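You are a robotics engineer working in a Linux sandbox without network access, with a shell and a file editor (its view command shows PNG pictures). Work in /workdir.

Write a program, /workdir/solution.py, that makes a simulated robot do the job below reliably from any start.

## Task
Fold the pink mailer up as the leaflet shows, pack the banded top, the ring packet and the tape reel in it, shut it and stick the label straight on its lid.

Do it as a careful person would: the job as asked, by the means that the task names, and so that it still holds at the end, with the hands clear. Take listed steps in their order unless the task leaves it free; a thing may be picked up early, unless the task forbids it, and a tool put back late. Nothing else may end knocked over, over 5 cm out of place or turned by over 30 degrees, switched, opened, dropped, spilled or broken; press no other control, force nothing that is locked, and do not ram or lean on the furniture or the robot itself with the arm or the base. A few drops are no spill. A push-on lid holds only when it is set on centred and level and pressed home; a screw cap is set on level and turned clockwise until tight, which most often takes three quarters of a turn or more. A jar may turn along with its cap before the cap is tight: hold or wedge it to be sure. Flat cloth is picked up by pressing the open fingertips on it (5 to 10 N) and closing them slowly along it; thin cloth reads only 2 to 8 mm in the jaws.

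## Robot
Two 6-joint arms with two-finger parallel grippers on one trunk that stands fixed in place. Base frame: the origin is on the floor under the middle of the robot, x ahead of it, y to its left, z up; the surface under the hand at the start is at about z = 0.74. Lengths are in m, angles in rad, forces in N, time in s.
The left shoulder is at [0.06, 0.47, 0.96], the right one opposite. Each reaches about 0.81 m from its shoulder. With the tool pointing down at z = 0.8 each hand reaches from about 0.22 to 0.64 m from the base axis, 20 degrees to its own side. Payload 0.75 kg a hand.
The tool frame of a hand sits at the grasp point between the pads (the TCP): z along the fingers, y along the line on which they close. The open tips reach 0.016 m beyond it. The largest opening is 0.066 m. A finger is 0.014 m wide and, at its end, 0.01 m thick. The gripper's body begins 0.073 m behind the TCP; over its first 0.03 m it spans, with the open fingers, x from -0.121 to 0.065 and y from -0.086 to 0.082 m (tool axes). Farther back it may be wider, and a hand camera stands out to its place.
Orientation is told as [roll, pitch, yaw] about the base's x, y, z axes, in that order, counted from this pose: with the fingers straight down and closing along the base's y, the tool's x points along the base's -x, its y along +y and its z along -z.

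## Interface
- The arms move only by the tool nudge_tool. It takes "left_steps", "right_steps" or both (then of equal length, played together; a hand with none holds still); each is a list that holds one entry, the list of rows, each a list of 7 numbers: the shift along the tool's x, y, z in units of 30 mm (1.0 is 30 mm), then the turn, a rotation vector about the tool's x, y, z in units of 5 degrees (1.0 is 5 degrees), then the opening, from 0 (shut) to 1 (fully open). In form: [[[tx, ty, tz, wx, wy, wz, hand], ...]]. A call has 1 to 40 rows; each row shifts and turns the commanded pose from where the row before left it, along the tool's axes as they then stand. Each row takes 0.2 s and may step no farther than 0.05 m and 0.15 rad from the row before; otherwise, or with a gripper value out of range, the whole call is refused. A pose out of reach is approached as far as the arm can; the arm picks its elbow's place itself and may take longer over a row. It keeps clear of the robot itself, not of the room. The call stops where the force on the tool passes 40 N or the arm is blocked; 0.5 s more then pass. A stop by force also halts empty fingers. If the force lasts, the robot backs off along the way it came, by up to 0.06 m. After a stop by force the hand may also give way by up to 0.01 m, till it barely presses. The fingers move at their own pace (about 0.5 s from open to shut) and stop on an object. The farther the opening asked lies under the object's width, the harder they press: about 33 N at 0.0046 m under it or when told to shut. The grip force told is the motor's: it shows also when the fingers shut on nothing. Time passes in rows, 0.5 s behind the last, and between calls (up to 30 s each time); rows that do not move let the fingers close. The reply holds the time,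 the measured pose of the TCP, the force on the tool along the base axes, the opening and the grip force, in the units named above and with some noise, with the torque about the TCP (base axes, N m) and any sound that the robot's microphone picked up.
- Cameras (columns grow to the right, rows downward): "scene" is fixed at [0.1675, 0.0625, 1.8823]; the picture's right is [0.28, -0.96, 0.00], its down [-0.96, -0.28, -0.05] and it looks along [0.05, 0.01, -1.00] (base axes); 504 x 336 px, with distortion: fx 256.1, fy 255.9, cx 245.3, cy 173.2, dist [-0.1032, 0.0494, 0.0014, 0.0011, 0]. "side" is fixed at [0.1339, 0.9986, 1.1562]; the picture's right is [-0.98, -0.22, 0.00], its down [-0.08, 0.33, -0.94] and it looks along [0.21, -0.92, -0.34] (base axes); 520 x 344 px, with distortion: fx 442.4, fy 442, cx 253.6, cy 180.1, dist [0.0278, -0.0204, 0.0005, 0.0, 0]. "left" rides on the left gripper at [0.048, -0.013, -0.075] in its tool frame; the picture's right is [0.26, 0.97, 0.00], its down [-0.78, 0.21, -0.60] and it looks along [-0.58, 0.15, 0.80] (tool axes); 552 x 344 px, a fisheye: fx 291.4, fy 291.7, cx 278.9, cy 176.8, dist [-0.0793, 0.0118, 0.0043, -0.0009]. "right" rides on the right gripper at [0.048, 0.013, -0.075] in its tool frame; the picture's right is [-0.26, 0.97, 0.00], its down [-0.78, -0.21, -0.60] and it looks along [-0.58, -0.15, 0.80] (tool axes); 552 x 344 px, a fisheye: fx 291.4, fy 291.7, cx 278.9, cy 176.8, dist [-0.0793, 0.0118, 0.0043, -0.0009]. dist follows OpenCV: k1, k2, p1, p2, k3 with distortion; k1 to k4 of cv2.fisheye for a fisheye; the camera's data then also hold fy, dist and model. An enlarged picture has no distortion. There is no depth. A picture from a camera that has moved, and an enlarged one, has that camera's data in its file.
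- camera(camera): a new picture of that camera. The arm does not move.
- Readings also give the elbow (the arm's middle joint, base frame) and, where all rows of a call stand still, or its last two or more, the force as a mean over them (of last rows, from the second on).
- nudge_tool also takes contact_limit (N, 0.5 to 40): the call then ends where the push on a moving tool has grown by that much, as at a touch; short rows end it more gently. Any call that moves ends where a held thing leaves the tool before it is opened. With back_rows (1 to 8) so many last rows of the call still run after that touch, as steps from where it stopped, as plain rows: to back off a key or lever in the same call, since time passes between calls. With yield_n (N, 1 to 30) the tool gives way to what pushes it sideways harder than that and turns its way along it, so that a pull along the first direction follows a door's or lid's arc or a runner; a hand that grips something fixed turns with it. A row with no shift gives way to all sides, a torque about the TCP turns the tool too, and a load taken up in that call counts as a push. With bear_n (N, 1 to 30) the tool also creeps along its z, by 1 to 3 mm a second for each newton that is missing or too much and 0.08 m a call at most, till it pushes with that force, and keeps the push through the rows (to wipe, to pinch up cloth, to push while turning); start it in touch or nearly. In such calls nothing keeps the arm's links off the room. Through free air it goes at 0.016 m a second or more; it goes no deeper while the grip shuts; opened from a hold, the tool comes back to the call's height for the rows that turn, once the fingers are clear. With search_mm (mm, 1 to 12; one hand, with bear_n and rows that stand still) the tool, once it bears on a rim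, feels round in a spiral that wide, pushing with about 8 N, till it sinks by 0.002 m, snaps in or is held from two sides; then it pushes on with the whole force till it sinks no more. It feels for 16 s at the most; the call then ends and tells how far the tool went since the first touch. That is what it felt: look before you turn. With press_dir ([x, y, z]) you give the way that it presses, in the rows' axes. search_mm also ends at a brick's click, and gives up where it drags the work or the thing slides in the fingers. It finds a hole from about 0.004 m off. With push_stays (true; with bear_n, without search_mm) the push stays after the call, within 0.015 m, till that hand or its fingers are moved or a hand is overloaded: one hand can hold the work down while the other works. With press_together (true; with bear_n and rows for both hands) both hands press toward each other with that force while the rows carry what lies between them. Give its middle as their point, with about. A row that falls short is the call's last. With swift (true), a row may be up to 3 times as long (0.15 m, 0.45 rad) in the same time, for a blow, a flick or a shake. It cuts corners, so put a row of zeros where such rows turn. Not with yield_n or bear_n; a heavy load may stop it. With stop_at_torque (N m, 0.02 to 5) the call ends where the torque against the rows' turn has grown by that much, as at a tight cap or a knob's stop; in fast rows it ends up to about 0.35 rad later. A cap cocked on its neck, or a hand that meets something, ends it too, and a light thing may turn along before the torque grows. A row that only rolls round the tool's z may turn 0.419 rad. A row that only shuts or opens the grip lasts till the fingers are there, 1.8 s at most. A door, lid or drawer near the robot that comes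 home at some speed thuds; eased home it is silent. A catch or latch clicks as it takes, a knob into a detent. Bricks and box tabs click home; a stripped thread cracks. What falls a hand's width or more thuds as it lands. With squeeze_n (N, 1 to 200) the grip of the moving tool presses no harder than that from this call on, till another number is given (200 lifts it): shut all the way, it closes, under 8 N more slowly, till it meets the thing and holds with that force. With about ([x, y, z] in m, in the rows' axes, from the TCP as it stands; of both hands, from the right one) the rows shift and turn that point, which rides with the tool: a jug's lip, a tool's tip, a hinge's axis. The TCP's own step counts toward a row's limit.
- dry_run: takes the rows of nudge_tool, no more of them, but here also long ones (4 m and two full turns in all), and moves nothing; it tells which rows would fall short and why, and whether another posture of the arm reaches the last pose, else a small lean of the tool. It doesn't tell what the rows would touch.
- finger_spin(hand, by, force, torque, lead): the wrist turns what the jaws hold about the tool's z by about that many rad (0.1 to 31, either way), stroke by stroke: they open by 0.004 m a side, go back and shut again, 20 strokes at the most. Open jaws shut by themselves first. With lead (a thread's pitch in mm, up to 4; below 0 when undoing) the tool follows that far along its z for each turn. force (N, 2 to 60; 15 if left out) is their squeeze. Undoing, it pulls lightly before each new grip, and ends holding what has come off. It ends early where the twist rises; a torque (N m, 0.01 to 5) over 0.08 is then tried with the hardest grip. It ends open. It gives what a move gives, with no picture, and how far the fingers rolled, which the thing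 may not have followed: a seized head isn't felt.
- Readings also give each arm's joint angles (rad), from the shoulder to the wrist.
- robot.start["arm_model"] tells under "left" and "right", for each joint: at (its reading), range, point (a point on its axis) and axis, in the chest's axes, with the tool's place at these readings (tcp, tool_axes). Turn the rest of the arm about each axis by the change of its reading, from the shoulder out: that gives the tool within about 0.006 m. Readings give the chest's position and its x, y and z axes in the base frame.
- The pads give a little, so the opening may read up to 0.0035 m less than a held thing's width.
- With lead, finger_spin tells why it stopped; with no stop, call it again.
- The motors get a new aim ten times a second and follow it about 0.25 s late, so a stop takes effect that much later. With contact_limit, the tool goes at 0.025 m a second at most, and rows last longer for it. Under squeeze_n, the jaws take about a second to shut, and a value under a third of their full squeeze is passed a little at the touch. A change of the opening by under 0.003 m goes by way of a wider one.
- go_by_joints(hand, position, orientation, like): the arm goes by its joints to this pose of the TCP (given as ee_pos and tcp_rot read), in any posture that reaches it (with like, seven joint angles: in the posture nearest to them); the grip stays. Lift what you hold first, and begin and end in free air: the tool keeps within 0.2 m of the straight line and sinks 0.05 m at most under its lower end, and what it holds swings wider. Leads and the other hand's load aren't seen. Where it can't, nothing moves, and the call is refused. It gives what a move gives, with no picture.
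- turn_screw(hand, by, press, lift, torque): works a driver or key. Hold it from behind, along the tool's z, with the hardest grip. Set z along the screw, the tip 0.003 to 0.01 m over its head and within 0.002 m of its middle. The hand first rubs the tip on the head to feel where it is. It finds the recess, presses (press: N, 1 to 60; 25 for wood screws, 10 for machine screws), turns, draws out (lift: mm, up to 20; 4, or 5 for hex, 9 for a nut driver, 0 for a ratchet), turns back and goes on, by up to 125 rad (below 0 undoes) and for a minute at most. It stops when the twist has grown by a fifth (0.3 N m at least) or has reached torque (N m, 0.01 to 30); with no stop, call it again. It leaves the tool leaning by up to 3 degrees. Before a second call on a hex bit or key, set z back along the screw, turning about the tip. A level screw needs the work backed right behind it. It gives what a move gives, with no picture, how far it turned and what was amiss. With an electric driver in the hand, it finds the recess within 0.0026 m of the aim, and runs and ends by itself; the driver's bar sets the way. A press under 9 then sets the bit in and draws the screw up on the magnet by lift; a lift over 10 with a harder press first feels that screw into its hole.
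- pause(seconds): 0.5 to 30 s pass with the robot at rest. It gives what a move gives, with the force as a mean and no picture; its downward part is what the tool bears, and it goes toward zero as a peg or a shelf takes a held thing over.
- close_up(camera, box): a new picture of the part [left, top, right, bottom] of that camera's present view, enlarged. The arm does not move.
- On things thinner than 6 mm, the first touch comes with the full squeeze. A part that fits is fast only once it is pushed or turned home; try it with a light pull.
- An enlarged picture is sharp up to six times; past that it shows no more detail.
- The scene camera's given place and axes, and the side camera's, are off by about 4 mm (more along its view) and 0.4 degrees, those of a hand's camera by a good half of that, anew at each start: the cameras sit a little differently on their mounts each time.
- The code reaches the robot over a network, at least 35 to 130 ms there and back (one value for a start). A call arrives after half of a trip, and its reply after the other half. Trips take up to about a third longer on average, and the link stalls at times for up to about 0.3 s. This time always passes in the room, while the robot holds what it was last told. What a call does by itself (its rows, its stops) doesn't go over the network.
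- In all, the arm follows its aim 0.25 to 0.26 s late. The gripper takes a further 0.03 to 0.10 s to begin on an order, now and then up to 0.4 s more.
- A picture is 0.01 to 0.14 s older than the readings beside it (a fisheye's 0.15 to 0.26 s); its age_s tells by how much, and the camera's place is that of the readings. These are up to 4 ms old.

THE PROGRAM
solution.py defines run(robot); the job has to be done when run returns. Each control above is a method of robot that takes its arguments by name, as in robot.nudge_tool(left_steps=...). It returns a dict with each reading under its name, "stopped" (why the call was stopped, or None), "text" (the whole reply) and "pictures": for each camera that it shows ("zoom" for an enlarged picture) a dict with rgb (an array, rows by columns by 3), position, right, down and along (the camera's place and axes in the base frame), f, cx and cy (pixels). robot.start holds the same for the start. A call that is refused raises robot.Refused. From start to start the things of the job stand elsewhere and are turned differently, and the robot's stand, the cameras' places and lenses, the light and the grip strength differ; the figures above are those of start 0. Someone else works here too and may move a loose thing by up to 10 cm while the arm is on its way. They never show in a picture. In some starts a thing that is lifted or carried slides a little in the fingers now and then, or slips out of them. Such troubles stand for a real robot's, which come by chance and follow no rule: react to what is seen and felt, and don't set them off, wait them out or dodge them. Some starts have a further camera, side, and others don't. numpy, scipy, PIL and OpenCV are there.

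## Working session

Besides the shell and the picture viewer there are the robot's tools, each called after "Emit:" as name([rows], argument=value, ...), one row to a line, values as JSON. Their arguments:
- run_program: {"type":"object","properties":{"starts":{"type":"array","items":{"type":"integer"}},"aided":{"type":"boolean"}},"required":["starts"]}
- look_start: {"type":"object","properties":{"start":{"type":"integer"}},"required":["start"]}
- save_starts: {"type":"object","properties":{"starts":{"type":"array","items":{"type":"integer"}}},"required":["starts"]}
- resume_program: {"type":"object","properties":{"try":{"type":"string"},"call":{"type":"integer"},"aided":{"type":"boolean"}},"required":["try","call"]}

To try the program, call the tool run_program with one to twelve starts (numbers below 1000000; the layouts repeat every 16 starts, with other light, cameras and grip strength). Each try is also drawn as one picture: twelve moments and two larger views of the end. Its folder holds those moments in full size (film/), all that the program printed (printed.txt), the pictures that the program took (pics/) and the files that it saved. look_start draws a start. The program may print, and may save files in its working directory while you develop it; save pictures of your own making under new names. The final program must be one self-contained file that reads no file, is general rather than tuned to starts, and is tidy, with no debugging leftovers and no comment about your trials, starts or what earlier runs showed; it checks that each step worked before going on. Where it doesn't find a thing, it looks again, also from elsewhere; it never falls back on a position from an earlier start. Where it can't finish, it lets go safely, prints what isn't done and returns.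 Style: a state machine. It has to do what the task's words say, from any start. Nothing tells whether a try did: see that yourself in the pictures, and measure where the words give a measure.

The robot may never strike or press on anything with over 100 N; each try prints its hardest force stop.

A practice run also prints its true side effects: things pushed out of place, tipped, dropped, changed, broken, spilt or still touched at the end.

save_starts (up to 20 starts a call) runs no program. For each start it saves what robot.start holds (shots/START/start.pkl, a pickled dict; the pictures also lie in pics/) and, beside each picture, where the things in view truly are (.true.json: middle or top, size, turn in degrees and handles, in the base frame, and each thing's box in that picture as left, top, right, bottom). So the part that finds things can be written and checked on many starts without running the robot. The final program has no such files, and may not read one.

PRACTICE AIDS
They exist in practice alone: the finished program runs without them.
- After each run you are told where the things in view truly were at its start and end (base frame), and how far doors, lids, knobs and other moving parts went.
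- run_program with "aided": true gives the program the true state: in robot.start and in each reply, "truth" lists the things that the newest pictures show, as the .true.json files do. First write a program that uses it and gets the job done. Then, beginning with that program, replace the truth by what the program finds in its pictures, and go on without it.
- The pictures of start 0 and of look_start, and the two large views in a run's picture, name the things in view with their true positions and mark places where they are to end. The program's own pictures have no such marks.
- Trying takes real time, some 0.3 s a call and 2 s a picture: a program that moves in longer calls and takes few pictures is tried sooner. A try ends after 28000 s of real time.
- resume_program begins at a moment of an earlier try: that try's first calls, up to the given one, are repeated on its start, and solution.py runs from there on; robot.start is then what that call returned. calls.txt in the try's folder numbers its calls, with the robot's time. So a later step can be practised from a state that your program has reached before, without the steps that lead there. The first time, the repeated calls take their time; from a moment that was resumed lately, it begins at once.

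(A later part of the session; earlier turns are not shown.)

```bash
cd /workdir; sed -n 1,400p src/c_work.py
```

```text
# ---------------------------------------------------------------- the hands' work

# Where a hand presses the mailer down: fingertips, tool axes, opening, and how far aside it comes in.
HOLDS = {"floor": (vec(0, -15, 6), tool(0, 33), 0, 0), "floor front": (vec(0, -28, 6), tool(0, 33), 0, 0),
         "front": (vec(20, -75, 6), tool(0, 22, -90), 0, 0), "flap": (vec(142, 0, 6), tool(0, 33), 1, 0),
         "side": (vec(75, -14, 80), tool(0, 36), 0.72, 25)}
FLAP_END, FLAP_GRIP = (232.8, -22), (215, -22)
CARRY_HEIGHT = TABLE + 0.145


class Anchor:
    """A hand that presses the mailer down, with its pose and the mailer's place at one moment."""

    def __init__(self, arm, spot, place):
        self.arm, self.hand, self.spot, self.place = arm, arm.hand, spot, place
        self.p, self.R = arm.pose()
        self.p[2] = arm.pose(arm.aim)[0][2]

    def place_now(self):
        """The card has gone where the hand has."""
        p, R = self.arm.pose()
        yaw = turn_of(R @ self.R.T)[2]
        return Place(*(p + rot_z(yaw) @ (self.place.origin - self.p))[:2], self.place.x[2] + yaw)

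    def pose_for(self, goal):
        return goal.at(self.place.local(self.p)), goal.R @ self.place.R.T @ self.R


class Work:
    """The motions of the job, and what is known of the mailer. Poses in the mailer's frame are written for the right
    hand; the left hand's are their mirror images."""

    def __init__(self, robot):
        self.body = Body(robot)
        self.arms = self.body.arms
        self.place = None
        self.folds = {}
        self.loose = {}
        self.anchor = None
        self.carried = {}

    def way(self, hand, p=None, R=None, force=None, place=None, **rest):
        place = place or self.place
        mirror = np.diag([SIGN[hand], 1.0, 1.0])
        return Way(None if p is None else place.at(mirror @ p),
                   None if R is None else place.R @ mirror @ R @ np.diag([1.0, SIGN[hand], 1.0]),
                   force=None if force is None else place.R @ mirror @ force, **rest)

    def tip(self, hand):
        return self.place.local(self.arms[hand].pose()[0]) * [SIGN[hand], 1, 1]

    def miss(self, hand):
        """How far (mm) the fingertips are from where they were sent."""
        return self.body.error(hand) @ self.place.R / MM * [SIGN[hand], 1, 1]

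    def point(self, panel, uv, folds):
        """Where a point of a panel is with these folds."""
        R, t = panel_frames(folds)[panel]
        return R @ vec(*uv, CARD / 2) + t

    def go(self, hand, *ways, free=False, **options):
        self.body.move({hand: [self.way(hand, **w) for w in ways]}, free, **options)

    def fly(self, hand, p, R, like=PLAIN):
        way = self.way(hand, p, R)
        self.body.jump(hand, way.p, way.R, like)

    def park(self, hand):
        p = vec(0.30, -0.42 * SIGN[hand], 1.03)
        if np.linalg.norm(self.arms[hand].pose()[0] - p) > 0.01:
            self.body.jump(hand, p, DOWN)

    # -- letting go

    def put_back(self, hand):
        if hand in self.carried:
            p, R, width = self.carried.pop(hand)
            if self.arms[hand].width > width:
                here = self.arms[hand].pose()[0]
                self.body.move({hand: [Way(vec(*here[:2], max(here[2], CARRY_HEIGHT))), Way(vec(*p[:2], CARRY_HEIGHT), R),
                                       Way(p + 0.02 * EZ), Way(p + 0.002 * EZ, speed=0.03)]}, holding=True)

    def withdraw(self, hand):
        arm = self.arms[hand]
        p, R = arm.pose()
        if p[2] < TABLE + 0.26:
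            grip = max(arm.grip, min(1, arm.width / 0.066 + 0.2))
            self.body.move({hand: [Way(p, R, grip, 0 * EZ, rows=3), Way(rows=2)]}, squeeze_n=200)
            self.body.move({hand: [Way(p - 0.09 * R[:, 2], speed=0.05)]})
            self.body.move({hand: [Way(p - 0.09 * R[:, 2] + 0.05 * EZ)]})

    def let_go(self):
        """Put back what is carried, open the fingers, draw both hands out and park them; a pressing hand goes last."""
        last, self.anchor = self.anchor and self.anchor.hand, None
        for hand in sorted(HANDS, key=lambda h: h == last):
            for step in (self.put_back, self.withdraw, self.park):
                with suppress(Trouble):
                    step(hand)

    # -- finding and calibrating

    def limber(self):
        """Move both hands up, down, out and in through free air, to learn their joints' friction."""
        for x, y, z in ((0.36, 0.26, 0.93), (0.36, 0.26, 0.96), (0.40, 0.21, 0.96), (0.40, 0.21, 0.92), (0.36, 0.26, 0.94),
                        (0.39, 0.22, 0.92), (0.39, 0.22, 0.96), (0.35, 0.27, 0.96), (0.35, 0.27, 0.92), (0.30, 0.42, 1.03)):
            self.body.move({h: [Way(vec(x, -y * SIGN[h], z), DOWN, 1, speed=0.1)] for h in HANDS}, free=True)

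    def overlook(self, hand, x, y):
        """A picture of the table round a point, taken from above with a hand's camera."""
        R = DOWN @ rot_y(np.radians(20))
        self.body.jump(hand, vec(x - 0.04, y, 1.03), R)
        return self.body.picture(hand)

    def search_blank(self):
        """The flat blank's place, and an enlarged scene picture of it."""
        rough = find_blank(self.body.picture("scene"))
        for hand in HANDS:
            if rough is None:
                rough = find_blank(self.overlook(hand, 0.36, -0.1 * SIGN[hand]))
                self.park(hand)
        require(rough, "the flat mailer was not found")
        above = self.body.from_above(rough.at(blank_outline()[0]))
        place = fit_blank(above, rough)
        require(place, "the flat mailer was not found")
        return place, above

    def blank_views(self, hand):
        """Pictures of the blank from several sides, each with its camera located by it."""
        views, square = [], Place(*self.place.x[:2], 0)
        ways = [self.way(hand, vec(u, v, w), tool(*angles), place=square, speed=0.12) for u, v, w, *angles in (
            (80, -10, 150, -60, 20, 30), (40, 60, 110, -80, 35, 0), (90, 40, 100, 20, 30, 80),
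            (110, 0, 140, -30, 10, -30), (70, -20, 90, -70, 30, -70), (30, 30, 130, -30, 35, -20))]
        self.body.jump(hand, ways[0].p, ways[0].R)
        for way in ways:
            with suppress(Trouble):
                self.body.move({hand: [way, Way(rows=2)]}, free=True)
                view = self.body.picture(hand)
                views.append((view, locate_camera(view, self.place)))
        self.park(hand)
        return [(view, weight) for view, weight in views if weight is not None]

    def look(self, spans=None, least=0.55):
        """Find the mailer from above, with its loose folds and those in `spans`, each within its span of angles."""
        spans = {**self.loose, **(spans or {})}

        def picture(place, margin):
            poses = self.folds, {**self.folds, **{name: low for name, (low, _) in spans.items()}}
            return self.body.from_above(np.concatenate([rim_points(place, f, self.body.scene.t) for f in poses]), margin)

        found = measure_mailer(picture(self.place, 0.05), self.place, self.folds, spans)
        if found[2] < 0.75:
            rough = find_mailer(picture(self.place, 0.16), self.place, self.folds)
            found = max(found, measure_mailer(picture(rough, 0.05), rough, self.folds, spans), key=lambda f: f[2])
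        require(found[2] > least, "the mailer does not look as it should")
        self.believe(*found[:2])

    def believe(self, place, folds):
        self.place, self.folds = place, folds
        if self.anchor:
            self.anchor = Anchor(self.anchor.arm, self.anchor.spot, place)

    def look_aside(self, hand, spans):
        """Measure folds from the side with a hand's camera."""
        self.fly(hand, vec(182, 0, 238), tool(0, 35))
        self.go(hand, dict(grip=1, rows=3))
        place, folds, fit = measure_mailer(self.body.picture(hand), self.place, self.folds, spans)
        require(fit > 0.4, "the mailer does not look as it should from the side")
        self.believe(Place(place.x[0], *self.place.x[1:]), folds)

    # -- holding the mailer down and moving it

    def pin(self, hand, spot):
        """Stand the fingertips on the card and press."""
        p, R, grip, aside = HOLDS[spot]
        self.fly(hand, p + [aside, 0, 90], R)
        self.go(hand, dict(p=p + [aside, 0, 25], R=R, grip=grip), dict(p=p + 10 * EZ), free=True)
        self.body.settle(hand)
        self.go(hand, dict(p=p, speed=0.02), dict(force=-14 * EZ))
        self.anchor = Anchor(self.arms[hand], spot, self.place)

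    def unpin(self):
        anchor, self.anchor = self.anchor, None
        self.place = anchor.place_now()
        self.body.move({anchor.hand: [Way(*anchor.pose_for(self.place), force=0 * EZ)]})
        p, aside = self.tip(anchor.hand), HOLDS[anchor.spot][3]
        self.go(anchor.hand, dict(p=p + [aside / 2, 0, 25], speed=0.04), dict(p=p + [aside, 0, 90]), free=True)

    def hands_off(self):
        if self.anchor:
            self.park(other(self.anchor.hand))
            self.unpin()
        for hand in HANDS:
            self.park(hand)

    def hold(self, hand, spot):
        """Have one hand press the mailer down and the other one out of the way, and look."""
        if self.anchor and (self.anchor.hand, self.anchor.spot) == (hand, spot):
            self.park(other(hand))
        else:
            self.hands_off()
            self.look()
            self.pin(hand, spot)
        expected = self.place
        self.look()
        require(np.linalg.norm(self.place.origin - expected.origin) < 0.02, "the mailer has moved under the hand")

    def drag(self, goal):
        """Bring the mailer to a place with the hand that presses its side flap down; to turn it, with both hands."""
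        for _ in range(4):
            off, anchors = np.abs((goal.x - self.place.x) / [0.012, 0.018, 0.07]), [self.anchor]
            if off.max() < 1:
                return
            if off[2] > 1:
                self.pin(other(self.anchor.hand), "flap")
                anchors.append(self.anchor)
            pull, path = 6 * unit(goal.origin - self.place.origin), np.linspace(self.place.x, goal.x, 4)[1:]
            self.body.move({a.hand: [Way(force=pull - 10 * EZ), *(Way(*a.pose_for(Place(*x)), speed=0.05) for x in path)]
                            for a in anchors})
            self.body.move({a.hand: [Way(*a.pose_for(a.place_now()), force=-14 * EZ)] for a in anchors})
            if len(anchors) > 1:
                self.unpin()
                self.park(anchors[1].hand)
            self.anchor, self.place = anchors[0], anchors[0].place_now()
            self.look()
        raise Trouble("the mailer did not slide along")

    def shove(self, goal):
        """Drag the flat blank toward a place, with the shut fingers of each hand on a side flap."""
        start = self.place
        end = Place(*goal.x[:2], start.x[2] + np.clip(goal.x[2] - start.x[2], -0.36, 0.36))
        lag = np.clip(end.x - start.x, [-0.009, -0.004, -0.035], [0.009, 0.004, 0.035])
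        stance = Place(np.clip(start.x[0], 0.29, 0.35), start.x[1], 0)

        def stand(height, place=start, **rest):
            ways = {h: self.way(h, vec(95, 0, height), tool(0, 15, 90), place=stance, **rest) for h in HANDS}
            return {h: Way(place.at(start.local(w.p)), place.R @ start.R.T @ w.R, 0, w.force, w.speed)
                    for h, w in ways.items()}

        def both(*steps, free=False):
            self.body.move({h: [s[h] for s in steps] for h in HANDS}, free)

        for hand, way in stand(90).items():
            if np.linalg.norm(turn_of(way.R.T @ self.arms[hand].pose()[1])) > 0.5:
                self.body.jump(hand, way.p, way.R)
        both(stand(90, speed=0.15), stand(12), free=True)
        both(stand(4, speed=0.03), stand(4, force=-6 * EZ))
        both(*[stand(4, Place(*x), speed=0.05) for x in np.linspace(start.x, end.x + lag, 4)[1:]])
        both(stand(4, end, force=0 * EZ), stand(40, end))
        self.place = end

    # -- getting hold of a side flap

    def lift_edge(self, hand, far):
        """Lay the outer finger's pad against the end of a flat side flap and bend it up by friction: a little, which
        leaves its edge just off the table, or far. Tells whether the edge came along."""
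        arm, R, grip, push = self.arms[hand], pad_tool(0, 5), 0.85, -7 * EX
        start = vec(*FLAP_END, -1) - pad_corner(R, grip, EX)

        def raised(a):
            shift = self.point("right inner", FLAP_END, {"right top": a}) - self.point("right inner", FLAP_END, {})
            return dict(p=start + shift, speed=0.06,
                        force=panel_frames({"right top": a})["right inner"][0] @ push * np.interp(a, [20, 45], [1, 0.5]))

        self.go(hand, dict(p=start + [6, 0, 10], R=R, grip=grip), free=True)
        self.body.settle(hand)
        unloaded = arm.width
        self.go(hand, dict(p=start + 6 * EX, speed=0.02), dict(p=start - 2 * EX, force=push, rows=3),
                dict(p=start + [-2, 0, 7], rows=10), raised(12 if far else 8))
        caught = self.miss(hand)[0] > -5.5 and arm.width - unloaded > 0.3 * MM
        rise = [raised(a) for a in np.linspace(18, 48, 5)] if caught and far else []
        away = rise[-1]["p"] + 26 * EX if rise else start + [12, 0, 14]
        self.go(hand, *rise, dict(p=away, force=0 * EZ), dict(p=start + [14, 0, 25]), free=True)
        return caught

    def pinch_flap(self, hand):
        """Swing up the end of a side flap and shut the fingers on it. The other hand presses the card down."""
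        def raised(a, away=0):
            R = pad_tool(0, np.interp(a, [16, 62], [12, 28]))
            edge = self.point("right inner", FLAP_END, {"right top": a})
            return dict(p=edge - 26.4 * R[:, 1] * np.sign(R[0, 1]) + 15 * R[:, 2] + away * EX, R=R, grip=0.8, speed=0.06,
                        force=vec(-cosd(a), 0, -sind(a)) * np.interp(a, [30, 55], [4, 0]) * (away == 0))

        self.fly(hand, vec(*FLAP_GRIP, 90), pad_tool(0, 8))
        if self.folds.pop(hand + " top", 0) < 10:
            for far in (False, True):
                require(any(self.lift_edge(hand, far) for _ in range(5)), "the edge of the %s side flap did not rise" % hand)
        self.go(hand, raised(16, 10), free=True)
        self.go(hand, dict(raised(16), rows=3), *[raised(a) for a in np.linspace(16, 62, 7)[1:]])
        self.go(hand, dict(p=self.point("right inner", FLAP_GRIP, {"right top": 62}), grip=0.12, rows=5), dict(grip=0),
                dict(rows=2))
        self.check_pinch(hand)
        self.folds[hand + " top"] = 15

    def check_pinch(self, hand):
        require(self.arms[hand].width > 1.2 * MM, "the %s hand does not hold the card" % hand)

    # -- the back and front walls

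    def fork(self, a, crease="back"):
        """The right hand's pose with the lid between its open fingers, when the back wall stands at this angle, or
        when the whole blank is raised by this angle about the front crease."""
        R, grip = tool(0, 60, np.interp(a, [10, 146], [80, -35])), np.interp(a, [100, 101], [1, 0.5])
        p = against(R, {"back": a}, ["lid"], (60, np.interp(a, [30, 100], [171, 151])), -1, grip)
        if crease == "front":
            p = p + 98 * vec(0, cosd(a) - 1, sind(a))
        return dict(p=np.maximum(p, [-np.inf, -np.inf, 41]), R=R, grip=grip)

    def enter_fork(self, a):
        entry = self.fork(a)
        self.fly("right", vec(200, 100, 200), entry["R"], SIDE_ON + [0, 0, 0, 0, 0, 0.7])
        self.go("right", dict(entry, p=entry["p"] + [95, 0, 30]), dict(entry, p=entry["p"] + [90, 0, 0]),
                dict(entry, speed=0.05), free=True)
        require(np.linalg.norm(self.miss("right")) < 10, "no finger got under the lid")

    def swing_fork(self, start, end, crease="back"):
        angles = np.linspace(start, end, int(abs(end - start) / 9) + 2)[1:]
        self.go("right", *[self.fork(a, crease) for a in angles], free=True)

    def leave_fork(self, a):
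        leave = self.fork(a)
        self.go("right", dict(p=leave["p"] - 110 * leave["R"][:, 2]), free=True)

    def tip_blank(self):
        """Tip the blank about its front edge by the pinched left flap, and hand it over to a finger under the lid."""
        p, R = self.tip("left"), pad_tool(0, 28)
        pitch, pivot = turn(np.radians(10) * EX), vec(0, -121, 0)
        tipped = dict(p=pitch @ (p - pivot) + pivot + 2 * EZ, R=pitch @ R, speed=0.04)
        self.go("left", tipped)
        self.place = Place(max(self.place.x[0], 0.33), *self.place.x[1:])
        self.go("left", tipped)
        self.check_pinch("left")
        self.enter_fork(0)
        self.go("left", dict(p=p + 15 * EZ, R=R, speed=0.04), dict(grip=0.6), dict(p=p + 15 * EZ - 70 * R[:, 2]))

    def break_creases(self):
        """With a finger under the lid, bend the creases of both long walls, so that these stay off the table."""
        self.pin("left", "front")
        self.swing_fork(6, 58, "front")
        self.swing_fork(58, 10, "front")
        self.unpin()
        self.folds["front"] = 15
        self.pin("left", "floor front")
        self.swing_fork(15, 78)
        self.swing_fork(78, 20)
        self.leave_fork(20)
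        self.folds["back"] = 30

    def overfold_back(self, angle):
        rest = self.folds["back"]
        self.enter_fork(rest - 10)
        self.swing_fork(rest - 10, angle)
        self.body.call("pause", seconds=20)
        self.swing_fork(angle, 68)
        self.leave_fork(68)
        self.folds["back"] = 80

    def overfold_front(self, angle):
        def push(a, grip=0.5):
            R = pad_tool(-90, np.interp(a, [50, 110], [10, 32]), 8, 90)
            if a < 65:
                p = self.point("front", (30, -121.3), {"front": a}) - pad_corner(R, grip, -EY)
                p = p + R[:, 2] * np.interp(a, [12, 22], [10, 16])
            else:
                p = against(R, {"front": a}, ["front"], (25, -104), 1, grip)
            along = vec(0, cosd(a), -sind(a))
            return dict(p=p, R=R, grip=grip, speed=0.06, force=along * np.interp(a, [25, 55], [4, 0]))

        rest = np.clip(self.folds["front"], 12, 64)
        entry, leave = dict(push(rest, 1), force=0 * EZ), push(68)
        self.fly("right", entry["p"] + [0, -8, 80], entry["R"])
        self.go("right", dict(entry, p=entry["p"] + [0, -8, 30]), dict(entry, p=entry["p"] + [0, -8, 0]), free=True)
        self.go("right", dict(push(rest, 1), rows=3), *[push(a, np.interp(a, [45, 70], [1, 0.6])) for a in np.linspace(rest, 70, 7)[1:]])
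        self.go("right", *[push(a) for a in np.linspace(70, angle, 9)[1:]], free=True)
        self.body.call("pause", seconds=20)
        self.go("right", *[push(a) for a in np.linspace(angle, 68, 7)[1:]], dict(p=leave["p"] - 50 * leave["R"][:, 2]),
                dict(p=vec(190, -100, 150)), free=True)
        self.folds["front"] = 78

    def erect(self, hand, wall):
        """Push a long wall in from outside until it is upright."""
        R, panel, uv = (tool(-10, 30), "front", (35, -110)) if wall == "front" else (tool(20, 60), "right wing", (86, 138))
        away = EY if wall == "back" else -EY

        def touch(a):
            return against(R, {wall: a}, [panel], uv)

        before, after = touch(self.folds[wall]) + 12 * away, touch(86) + 14 * away
        aside = vec(20, 0, 50) if wall == "front" else vec(85, 10, 20)
        self.fly(hand, before + aside + [40, 0, 60], R)
        self.go(hand, dict(p=before + aside, R=R, grip=0), dict(p=before), free=True)
        self.go(hand, dict(p=touch(95), speed=0.04), dict(rows=3))
        self.go(hand, dict(p=after, speed=0.04), dict(p=after + aside), dict(p=after + aside + [40, 0, 60], speed=0.12), free=True)
        self.folds[wall] = 86

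    # -- the ears and the side walls

    def push_ear(self, hand, wall, angle=116):
        """Push an ear in with the shut fingers, low down, so that its wall stays as it stands."""
```

```bash
cd /workdir; sed -n 401,731p src/c_work.py
```

```text
        ear = "right %s ear" % wall

        def push(a, force=0):
            R, folds = tool(np.interp(a, [0, 80], [10, -20]) if wall == "back" else -20, 50, 10), {**self.folds, ear: a}
            return dict(p=against(R, folds, [ear], (113, 62 if wall == "back" else -62)), R=R, grip=0, speed=0.06,
                        force=force * panel_frames(folds)[ear][0][:, 2])

        entry = push(0)
        aside = entry["p"] + [0, 12 if wall == "back" else -12, 0]
        if self.tip(hand)[2] > 150:
            self.fly(hand, aside + [60, 0, 70], entry["R"])
        self.go(hand, dict(entry, p=aside + [35, 0, 35], speed=0.1), dict(entry, p=aside), free=True)
        self.go(hand, *[push(a, np.interp(a, [0, 40], [0, 5])) for a in np.linspace(0, angle, 9)], dict(rows=5))
        self.go(hand, push(60), dict(p=push(60)["p"] + [45, 0, 25]), free=True)
        self.folds["%s %s ear" % (hand, wall)] = 60

    def spread_ears(self, hand):
        """Push in between two folded ears and spread the fingers, so that the ears stay in by themselves."""
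        self.go(hand, dict(p=vec(150, -10, 70), R=tool(-12, 52), grip=0.62), dict(p=vec(122, 0, 22)), free=True)
        self.go(hand, dict(p=vec(52, 0, 18), force=-4 * EX, speed=0.05))
        entered = np.linalg.norm(self.miss(hand)) < 15
        if entered:
            self.go(hand, dict(grip=0.82, rows=4), dict(rows=8))
            self.folds.update({hand + " front ear": 84, hand + " back ear": 84})
        self.go(hand, dict(grip=0.55, force=0 * EZ), dict(p=vec(115, 0, 24), speed=0.05), dict(p=vec(170, -20, 100)), free=True)
        require(entered, "the %s ears are not folded in" % hand)

    def stand_flap(self, hand):
        """Stand the pinched side flap upright, which leaves it standing half way."""
        def held(outer, top):
            folds = {"right outer": outer, "right top": top / 2, "right inner": top / 2}
            return dict(p=self.point("right inner", FLAP_GRIP, folds), R=pad_tool(0, 90 - outer - top), speed=0.06)

        self.go(hand, *[held(*x) for x in np.linspace((10, 52), (88, 4), 8)[1:]], dict(rows=5))
        self.go(hand, *[held(*x) for x in np.linspace((88, 4), (48, 22), 4)[1:]], dict(grip=0.5))
        self.go(hand, dict(p=self.tip(hand) + [25, 0, 45]), free=True)
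        self.folds.update({hand + " outer": 45, hand + " top": 8, hand + " inner": 8})

    def die(self, u, w, lean, grip, spin=0, **rest):
        """The hand over a side wall, with the end of its outer pad at u and w; `spin` turns it about the inner pad."""
        R = pad_tool(0, lean, -4, 90)
        inner = vec(u, -16, w) - 66 * grip * R[:, 1] * np.sign(R[0, 1])
        R = R @ rot_z(np.radians(spin))
        return dict(p=inner + 33 * grip * R[:, 1] * np.sign(R[0, 1]), R=R, grip=grip, **{"speed": 0.05, **rest})

    def fly_die(self, hand, *pose):
        way = self.die(*pose)
        self.fly(hand, way["p"], way["R"], CAMERA_AHEAD)

    def roll_flap(self, hand):
        """Push a side flap up and roll its inner wall over with one finger, while the other backs its outer wall,
        then press the two together and slide the tab into its slot."""
        die, clicks = self.die, self.body.clicks
        self.fly_die(hand, 280, 190, 33, 1, 55)
        self.go(hand, die(265, 120, 33, 1, 55, speed=0.1), die(255, 56, 33, 1, 55, speed=0.1), free=True)
        self.go(hand, die(135, 54, 33, 1, 28), die(92, 42, 25, 0.9, 10), die(85, 36, 0, 0.7), die(85, 20, 0, 0.58), free=True)
        self.folds.update({hand + " outer": 90, hand + " top": 82, hand + " inner": 98})
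        for attempt in range(3):
            self.go(hand, *[die(96, 45, 0, 0.5)] * (attempt > 0), die(85, 22, 0, 0.35, rows=3), die(84.5, 25, 0, 0.14, rows=3),
                    dict(grip=0), dict(rows=2), squeeze_n=200)
            self.go(hand, dict(rows=3), die(82, 20, 0, 0, force=-15 * EZ, rows=6), dict(rows=3), squeeze_n=6)
            self.go(hand, dict(force=0 * EZ), die(85, 22, 0, 0.35), squeeze_n=200)
            self.go(hand, dict(grip=0.5), die(96, 100, 0, 0.5, speed=0.08), free=True)
            if self.body.clicks == clicks:
                self.go(hand, die(75, 92, 0, 0), die(75, 77, 0, 0, speed=0.03), dict(force=-21 * EZ), dict(rows=10))
                self.go(hand, dict(force=0 * EZ), die(75, 100, 0, 0), die(96, 100, 0, 0.5), free=True)
            if self.body.clicks > clicks:
                return

    def carry(self, hand, goal):
        """Take the mailer by a rolled side wall and slide it to a place."""
        self.fly_die(hand, 96, 170, 0, 0.5)
        self.go(hand, self.die(96, 100, 0, 0.5, speed=0.1), self.die(96, 45, 0, 0.5), free=True)
        self.go(hand, dict(grip=0), dict(rows=2))
        path = [Place(*x) for x in np.linspace(self.place.x, goal.x, 5)[1:]]
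        self.place = goal
        self.go(hand, *[self.die(80, 46, 0, 0, place=place) for place in path], dict(grip=0.5), dict(rows=2),
                self.die(96, 100, 0, 0.5), free=True)

    # -- the goods

    def table_views(self):
        """Pictures of the table, first its left side, with the left arm out of the way; each with its corners."""
        self.body.jump("left", vec(0.16, 0.62, 1.05), rot_z(0.9) @ DOWN)
        for low, high in (((0.19, 0.14), (0.62, 0.72)), ((0.19, -0.35), (0.62, 0.3))):
            yield self.body.from_above(corners(low, high, TABLE), 0), low, high
        for y in (0.55, 0.35, 0.15, -0.05):
            yield self.overlook("left", 0.38, y), (0.19, y - 0.16), (0.62, y + 0.16)

    def search_good(self, name):
        for view, low, high in self.table_views():
            spot = find_good(view, name, low, high, TABLE + 0.014)
            if spot is not None:
                return spot
        raise Trouble("the %s was not found" % name)

    def grasp_turn(self, name, spot, posture):
        """The turn of the left hand over a thing that keeps it clear of the room and is nearest to a posture."""
        arm, p = self.arms["left"], vec(*spot[:2], TABLE + 0.004)
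        room = np.r_[BASE_EDGE, rim_points(self.place, self.folds, self.body.scene.t)]
        options = []
        for yaw in spot[2] + np.radians(np.arange(0, 360, 15 if name == "tape reel" else 180)):
            R = rot_z(yaw) @ DOWN
            q = arm.solve(p, R, posture)
            if q is not None and abs(q[5]) < 2.85:
                options.append((abs(q[5] - posture[5]) + max(0, 25 - body_clearance(p, R, room)) / 3, yaw, q))
        require(options, "the %s is out of reach" % name)
        return min(options, key=lambda option: option[0])[1:]

    def pick(self, name, spot, posture):
        """Look at a thing from above with the hand's camera, and lift it."""
        body, arm = self.body, self.arms["left"]
        yaw, q = self.grasp_turn(name, spot, posture)
        R, grip = rot_z(yaw) @ DOWN, min(1, (GOODS[name][1] + 13) / 66)
        tilted = R @ rot_y(np.radians(20))
        body.jump("left", vec(*spot[:2], TABLE + 0.2) - tilted @ vec(0.048, 0, -0.091), tilted, q)
        view = body.picture("left")
        seen = find_good(view, name, spot[:2] - 0.09, spot[:2] + 0.09, TABLE + 0.02, MM)
        require(seen is not None and np.linalg.norm(seen[:2] - spot[:2]) < 0.02, "the %s is not where it was" % name)
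        if name != "tape reel":
            R = rot_z(yaw + wrap(seen[2] - yaw, np.pi)) @ DOWN
        fingers = [seen[:2] + side * (33 * grip + 4) * MM * R[:2, 1] for side in (1, -1)]
        p = vec(*seen[:2], TABLE + 0.003 + BOARD * any(on_board(view, finger) for finger in fingers))
        body.move({"left": [Way(p + 0.07 * EZ, R, grip), Way(p + 0.028 * EZ, speed=0.05)]}, free=True)
        body.settle("left")
        body.move({"left": [Way(p, speed=0.04)]})
        require(body.error("left")[2] < 0.008, "the fingers did not get round the %s" % name)
        body.move({"left": [Way(grip=0, rows=4), Way(rows=2)]}, squeeze_n=200)
        self.check_held(name)
        self.carried["left"] = p, R, 0.005
        body.move({"left": [Way(vec(*p[:2], CARRY_HEIGHT))]}, holding=True)
        self.check_held(name)

    def check_held(self, name):
        require(abs(self.arms["left"].width / MM - GOODS[name][1]) < 8, "the %s is not in the hand" % name)

    def move_aside(self, name, spots, plan, least_y):
        spot = spots.pop(name)
        goal = free_spot(plan, name, spot, spots, least_y)
        self.pick(name, spot, PLAIN)
        self.body.move({"left": [Way(goal + 0.1 * EZ), Way(goal + 0.02 * EZ), Way(goal + 0.002 * EZ, speed=0.03)]}, holding=True)
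        del self.carried["left"]
        self.body.move({"left": [Way(grip=1, rows=3), Way(rows=2), Way(goal + 0.12 * EZ)]}, free=True)

    def lay_in(self, name, spot):
        """Pick one of the goods up and lay it in the mailer, on top of those before it."""
        p, R, near = {"banded top": (vec(0, 9, 42), pad_tool(-90, 20, 0, 90), PLAIN),
                      "ring packet": (vec(0, 6, 25), pad_tool(0, 0, -12, 90), CAMERA_AHEAD),
                      "tape reel": (vec(0, 6, 41), pad_tool(0, 0, -12, 90), CAMERA_AHEAD)}[name]
        arm, release, over = self.arms["left"], self.way("left", p, R), p - (125 - p[2]) * R[:, 2]
        posture = arm.solve(release.p, release.R, near)
        self.pick(name, spot, near if posture is None else posture)
        self.go("left", dict(p=vec(200, -40, 145), R=R, speed=0.1), dict(p=over), holding=True)
        self.body.settle("left")
        self.go("left", dict(p=p, speed=0.05), holding=True)
        self.check_held(name)
        require(np.linalg.norm(self.miss("left")) < 10, "the %s did not go into the mailer" % name)
        del self.carried["left"]
        self.go("left", dict(grip=(arm.width + 0.009) / 0.066, rows=3), dict(rows=2), dict(p=over, speed=0.06), free=True)
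        middle, top = self.place.origin[:2], TABLE + 0.02 + 0.016 * list(GOODS).index(name)
        inside = find_good(self.body.picture("left"), name, middle - (0.06, 0.1), middle + (0.06, 0.1), top, MM)
        self.go("left", dict(p=vec(200, -40, 145), speed=0.12), free=True)
        require(inside is not None, "the %s does not show in the mailer" % name)

    # -- shutting the lid

    def beside(self, panel, u, v, d, rise, folds, **rest):
        """The hand coming from the side, `rise` degrees off level, closing across a panel, `d` mm before its point (u, v)."""
        R, t = panel_frames({**self.folds, **folds})[panel]
        return dict(p=R @ vec(u, v, CARD / 2 + d) + t, R=R @ turn(-np.pi / 2 * EX) @ tool(0, 90 - rise), **rest)

    def roll_tuck(self, hand):
        """Take the tuck flap from the side and roll it over."""
        def at(lid, tuck, u=55, **rest):
            return self.beside("tuck", u, 255, 0, 4, {"lid": lid, "tuck": tuck}, speed=0.06, **rest)

        lid, tuck = self.folds.get("lid", 0), self.folds.get("tuck", 0)
        self.fly(hand, at(lid, tuck, 170)["p"] + 20 * EZ, at(lid, tuck)["R"], SIDE_ON)
        self.go(hand, at(lid, tuck, 150, grip=0.6), at(lid, tuck, 90), free=True)
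        self.body.settle(hand)
        self.go(hand, at(lid, tuck), dict(grip=0.12, rows=3), dict(grip=0), dict(rows=2), squeeze_n=12)
        self.check_pinch(hand)
        self.go(hand, *[at(lid + (24 - lid) * t ** 0.7, tuck + (102 - tuck) * t) for t in np.linspace(0, 1, 9)[1:]])
        self.go(hand, at(16, 78), at(8, 54), dict(grip=0.5, rows=3), at(8, 54, 175), free=True, squeeze_n=200)
        self.folds.update(lid=8, tuck=54)

    def pinch_wing(self, hand):
        """Sweep a wing in with the front finger till the rear one is behind the lid, and pinch it flat."""
        def at(u, s, d, grip=0.55, speed=0.05, **rest):
            return self.beside("lid", u, 122.2 + s, d, 30, {}, grip=grip, speed=speed, **rest)

        self.fly(hand, at(190, 90, -38)["p"], at(190, 90, -38)["R"], SIDE_ON)
        self.go(hand, at(190, 90, -38), at(116, 52, -38), free=True)
        self.body.settle(hand)
        self.go(hand, at(116, 52, -28), at(110, 53, -7), at(97, 55, 7), at(79, 57, 12), at(60, 56, 10), at(54, 56, 8, 0.35),
                at(54, 56, 3, 0.13, rows=4), dict(rows=18), squeeze_n=200)
        self.go(hand, at(56, 56, 10), at(115, 62, 10), at(190, 100, 10, speed=0.1), free=True)
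        self.folds[hand + " wing"] = 88

    def astride(self, lid, tuck=None, lean=10):
        """The hand over the ridge between lid and tuck flap: its front fingertip on the flap, its rear one on the lid.
        With no angle for the flap, only the rear one touches."""
        R, grip = pad_tool(-90, lean, 25, 90), 1 if tuck is None else 0.72
        frames = panel_frames({"back": 90, "lid": lid, "tuck": tuck or 0})
        front = -R[:, 1] * np.sign(R[1, 1])

        def touch(panel, finger):
            axes, shift = frames[panel]
            ends = [finger * (33 * grip + y) * front + x * R[:, 0] for x in (-7, 7) for y in (0, 10)]
            return axes[:, 2], axes[:, 2] @ shift - max(ends @ axes[:, 2])

        def along(panel, finger, v):
            axes, shift = frames[panel]
            return axes[:, 1], v + axes[:, 1] @ (shift - finger * 33 * grip * front)

        if tuck is None:
            conditions, force = [touch("lid", -1), along("lid", -1, 172)], -8 * EZ
        else:
            conditions, force = [touch("tuck", 1), along("tuck", 1, 263) if lid < 20 else touch("lid", -1)], 0 * EZ
        return dict(p=np.linalg.solve(*zip((EX, -45), *conditions)), R=R, grip=grip, force=force, speed=0.04)

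    def tuck_in(self, hand):
        """Steer the tuck flap in behind the front wall while the other hand backs the box, and press the lid down."""
        stop, R = other(hand), tool(25, 60)
        behind = against(R, {"back": 87}, ["back"], (55, 79))
        self.fly(stop, behind + [100, 10, 70], R)
        self.go(stop, dict(p=behind + [50, 12, 15], R=R, grip=0), dict(p=behind + [0, 8, 0]), free=True)
        self.body.settle(stop)
        self.go(stop, dict(p=behind, speed=0.02))
        lid = self.folds["lid"] + self.folds["back"] - 90
        first = self.astride(lid, self.folds["tuck"])
        first["p"][1] += 73 * cosd(self.folds["back"])
        self.fly(hand, first["p"] + [30, 0, 45], first["R"])
        self.go(hand, dict(first, p=first["p"] + 12 * EZ), free=True)
        self.body.settle(hand)
        path = [(3, 68), (7, 82), (12, 96), (20, 106), (30, 110), (42, 110), (54, 110), (64, 109)]
        self.go(hand, first, *[self.astride(max(a, lid), tuck) for a, tuck in path])
        self.go(hand, self.astride(72, None, -5), self.astride(82, None, -20), self.astride(94, None, -20), dict(rows=10))
        self.go(hand, dict(force=0 * EZ), dict(p=self.tip(hand) + [20, 0, 60]), dict(p=vec(120, -36, 170), speed=0.12), free=True)
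        self.go(stop, dict(p=behind + [10, 7, 0]), dict(p=behind + [100, 10, 70]), free=True)
        self.folds.update(lid=95, tuck=82)

    def press_lid(self, hand):
        """Press the lid home near its front edge."""
        def at(lid):
            return dict(p=against(R, {"back": 83, "lid": lid}, ["lid"], (0, 198)), R=R, grip=0, speed=0.04)

        R, lid = tool(-30, 15), min(self.folds["lid"], 90)
        self.fly(hand, at(lid)["p"] + [20, 0, 70], R)
        self.go(hand, dict(at(lid), p=at(lid)["p"] + 12 * EZ), free=True)
        self.body.settle(hand)
        self.go(hand, *[at(a) for a in np.linspace(lid, 97, 5)], dict(force=-6 * EZ), dict(rows=15))
        self.go(hand, dict(force=0 * EZ), dict(p=at(97)["p"] + [20, 0, 70], speed=0.06), free=True)
        self.folds.update(lid=97, tuck=82)

    # -- the label

    def search_label(self):
        """Look for the label on its feeder, first with the right arm out of the way, then with that hand's camera."""
        self.body.jump("right", vec(0.16, -0.62, 1.05), rot_z(-0.9) @ DOWN)
        for low, high in (((0.19, -0.62), (0.52, -0.15)), ((0.17, -0.8), (0.66, 0.1))):
            label = find_label(self.body.from_above(corners(low, high, FEEDER_TOP), 0), low, high)
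            if label:
                return label
        for y in (-0.5, -0.3):
            label = find_label(self.overlook("right", 0.35, y), (0.19, y - 0.16), (0.55, y + 0.16))
            if label:
                return label
        raise Trouble("the label was not found")

    def peel(self, label):
        """Look at the label with the hand's camera, pinch the corner that overhangs the feeder, and lift it off."""
        over = self.way("right", vec(20, -45, 160), tool(0, 20, 90), place=label)
        self.body.jump("right", over.p, over.R)
        self.go("right", dict(grip=1, rows=3))
        seen = find_label(self.body.picture("right"), label.x[:2] - 0.09, label.x[:2] + 0.09, MM,
                          np.degrees(label.x[2]) + vec(-6, 0, 6))
        require(seen, "the label is not where it was")
        R, p = tool(0, 60, 90), vec(*LABEL_PINCH, 75)
        entry = self.way("right", p - 60 * R[:, 2] + [0, -15, 15], R, place=seen)
        self.body.jump("right", entry.p, entry.R, SIDE_ON)
        self.go("right", dict(p=p + [35, -8, 4], R=R, grip=0.3, place=seen), free=True)
        self.body.settle("right")
        self.go("right", dict(p=p, speed=0.03, place=seen), dict(grip=0, rows=3), dict(rows=3),
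                dict(p=p + [0, -2, 45], speed=0.03, place=seen), dict(p=p + [0, 0, 85], place=seen), squeeze_n=200)
        self.carried["right"] = seen.at(p + 20 * EZ), seen.R @ R, -1

    def label_goal(self):
        return self.point("lid", (20, 169.7), self.folds) + CARD / 2 * EZ

    def see_label(self, centre, slope):
        """How far a label over the lid is from a point, and its turn."""
        view = self.body.from_above(self.place.at(centre + corners((-60, -60), (60, 60), 0)))
        found = fit_label(view, self.place, centre, slope)
        require(found is not None, "the label does not show over the lid")
        return found

    def lay_label(self):
        """Line the held label up over the lid by eye, tack it with the other hand, and let go."""
        goal = vec(*self.label_goal()[:2], 76)
        R, p = tool(0, 75, 90), goal + [LABEL_PINCH[0] - 4, LABEL_PINCH[1], 14]
        self.go("right", dict(p=p + [120, 0, 65], R=R, speed=0.1), dict(p=p + 16 * EZ), free=True)
        for _ in range(4):
            self.body.settle("right", within=MM)
            miss = self.see_label(goal + [1, 0, self.tip("right")[2] - 84], vec(0.38, -0.06)) + [0, 0, LABEL_DROOP]
            back = rot_z(-miss[2])
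            p, R = goal + back @ (vec(*self.tip("right")[:2], p[2]) - goal - [miss[0], miss[1], 0]), back @ R
            if np.abs(miss / [3, 1.2, 0.015]).max() < 1:
                break
            self.go("right", dict(p=p + 16 * EZ, R=R, speed=0.03), free=True)
        self.go("right", dict(p=p, R=R, speed=0.02))
        del self.carried["right"]
        tack = goal * [-1, 1, 1] + [19, 0, 4]
        self.fly("left", tack + [60, 0, 80], tool(0, 30))
        self.go("left", dict(p=tack + 12 * EZ, R=tool(0, 30), grip=0.7), free=True)
        self.body.settle("left")
        self.go("left", dict(p=tack, speed=0.02), dict(force=-6 * EZ), dict(rows=3))
        self.go("right", dict(p=p + 4 * EZ, grip=0.15, rows=3), dict(rows=2), dict(p=p + [30, 0, 4], speed=0.02),
                dict(p=p + [90, 0, 40]), free=True)
        self.go("left", dict(force=0 * EZ), dict(p=tack + [10, 0, 50]), free=True)

    def dab(self, middle):
        """Press the label down all over with the shut fingertips."""
        R, ways = tool(0, 5), []
        for k, u in enumerate((22, 7, -7, -22)):
            for v in vec(-32, -11, 11, 32) * (-1) ** k:
                p = middle * [-1, 1, 1] + [u, v, 0]
                ways += [dict(p=p + 9 * EZ, R=R, grip=0), dict(p=p, speed=0.04), dict(force=-6 * EZ), dict(rows=2),
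                         dict(p=p + 9 * EZ, force=0 * EZ)]
        self.fly("left", ways[0]["p"] + 60 * EZ, R)
        self.go("left", *ways, dict(p=ways[-1]["p"] + 60 * EZ), free=True)
```

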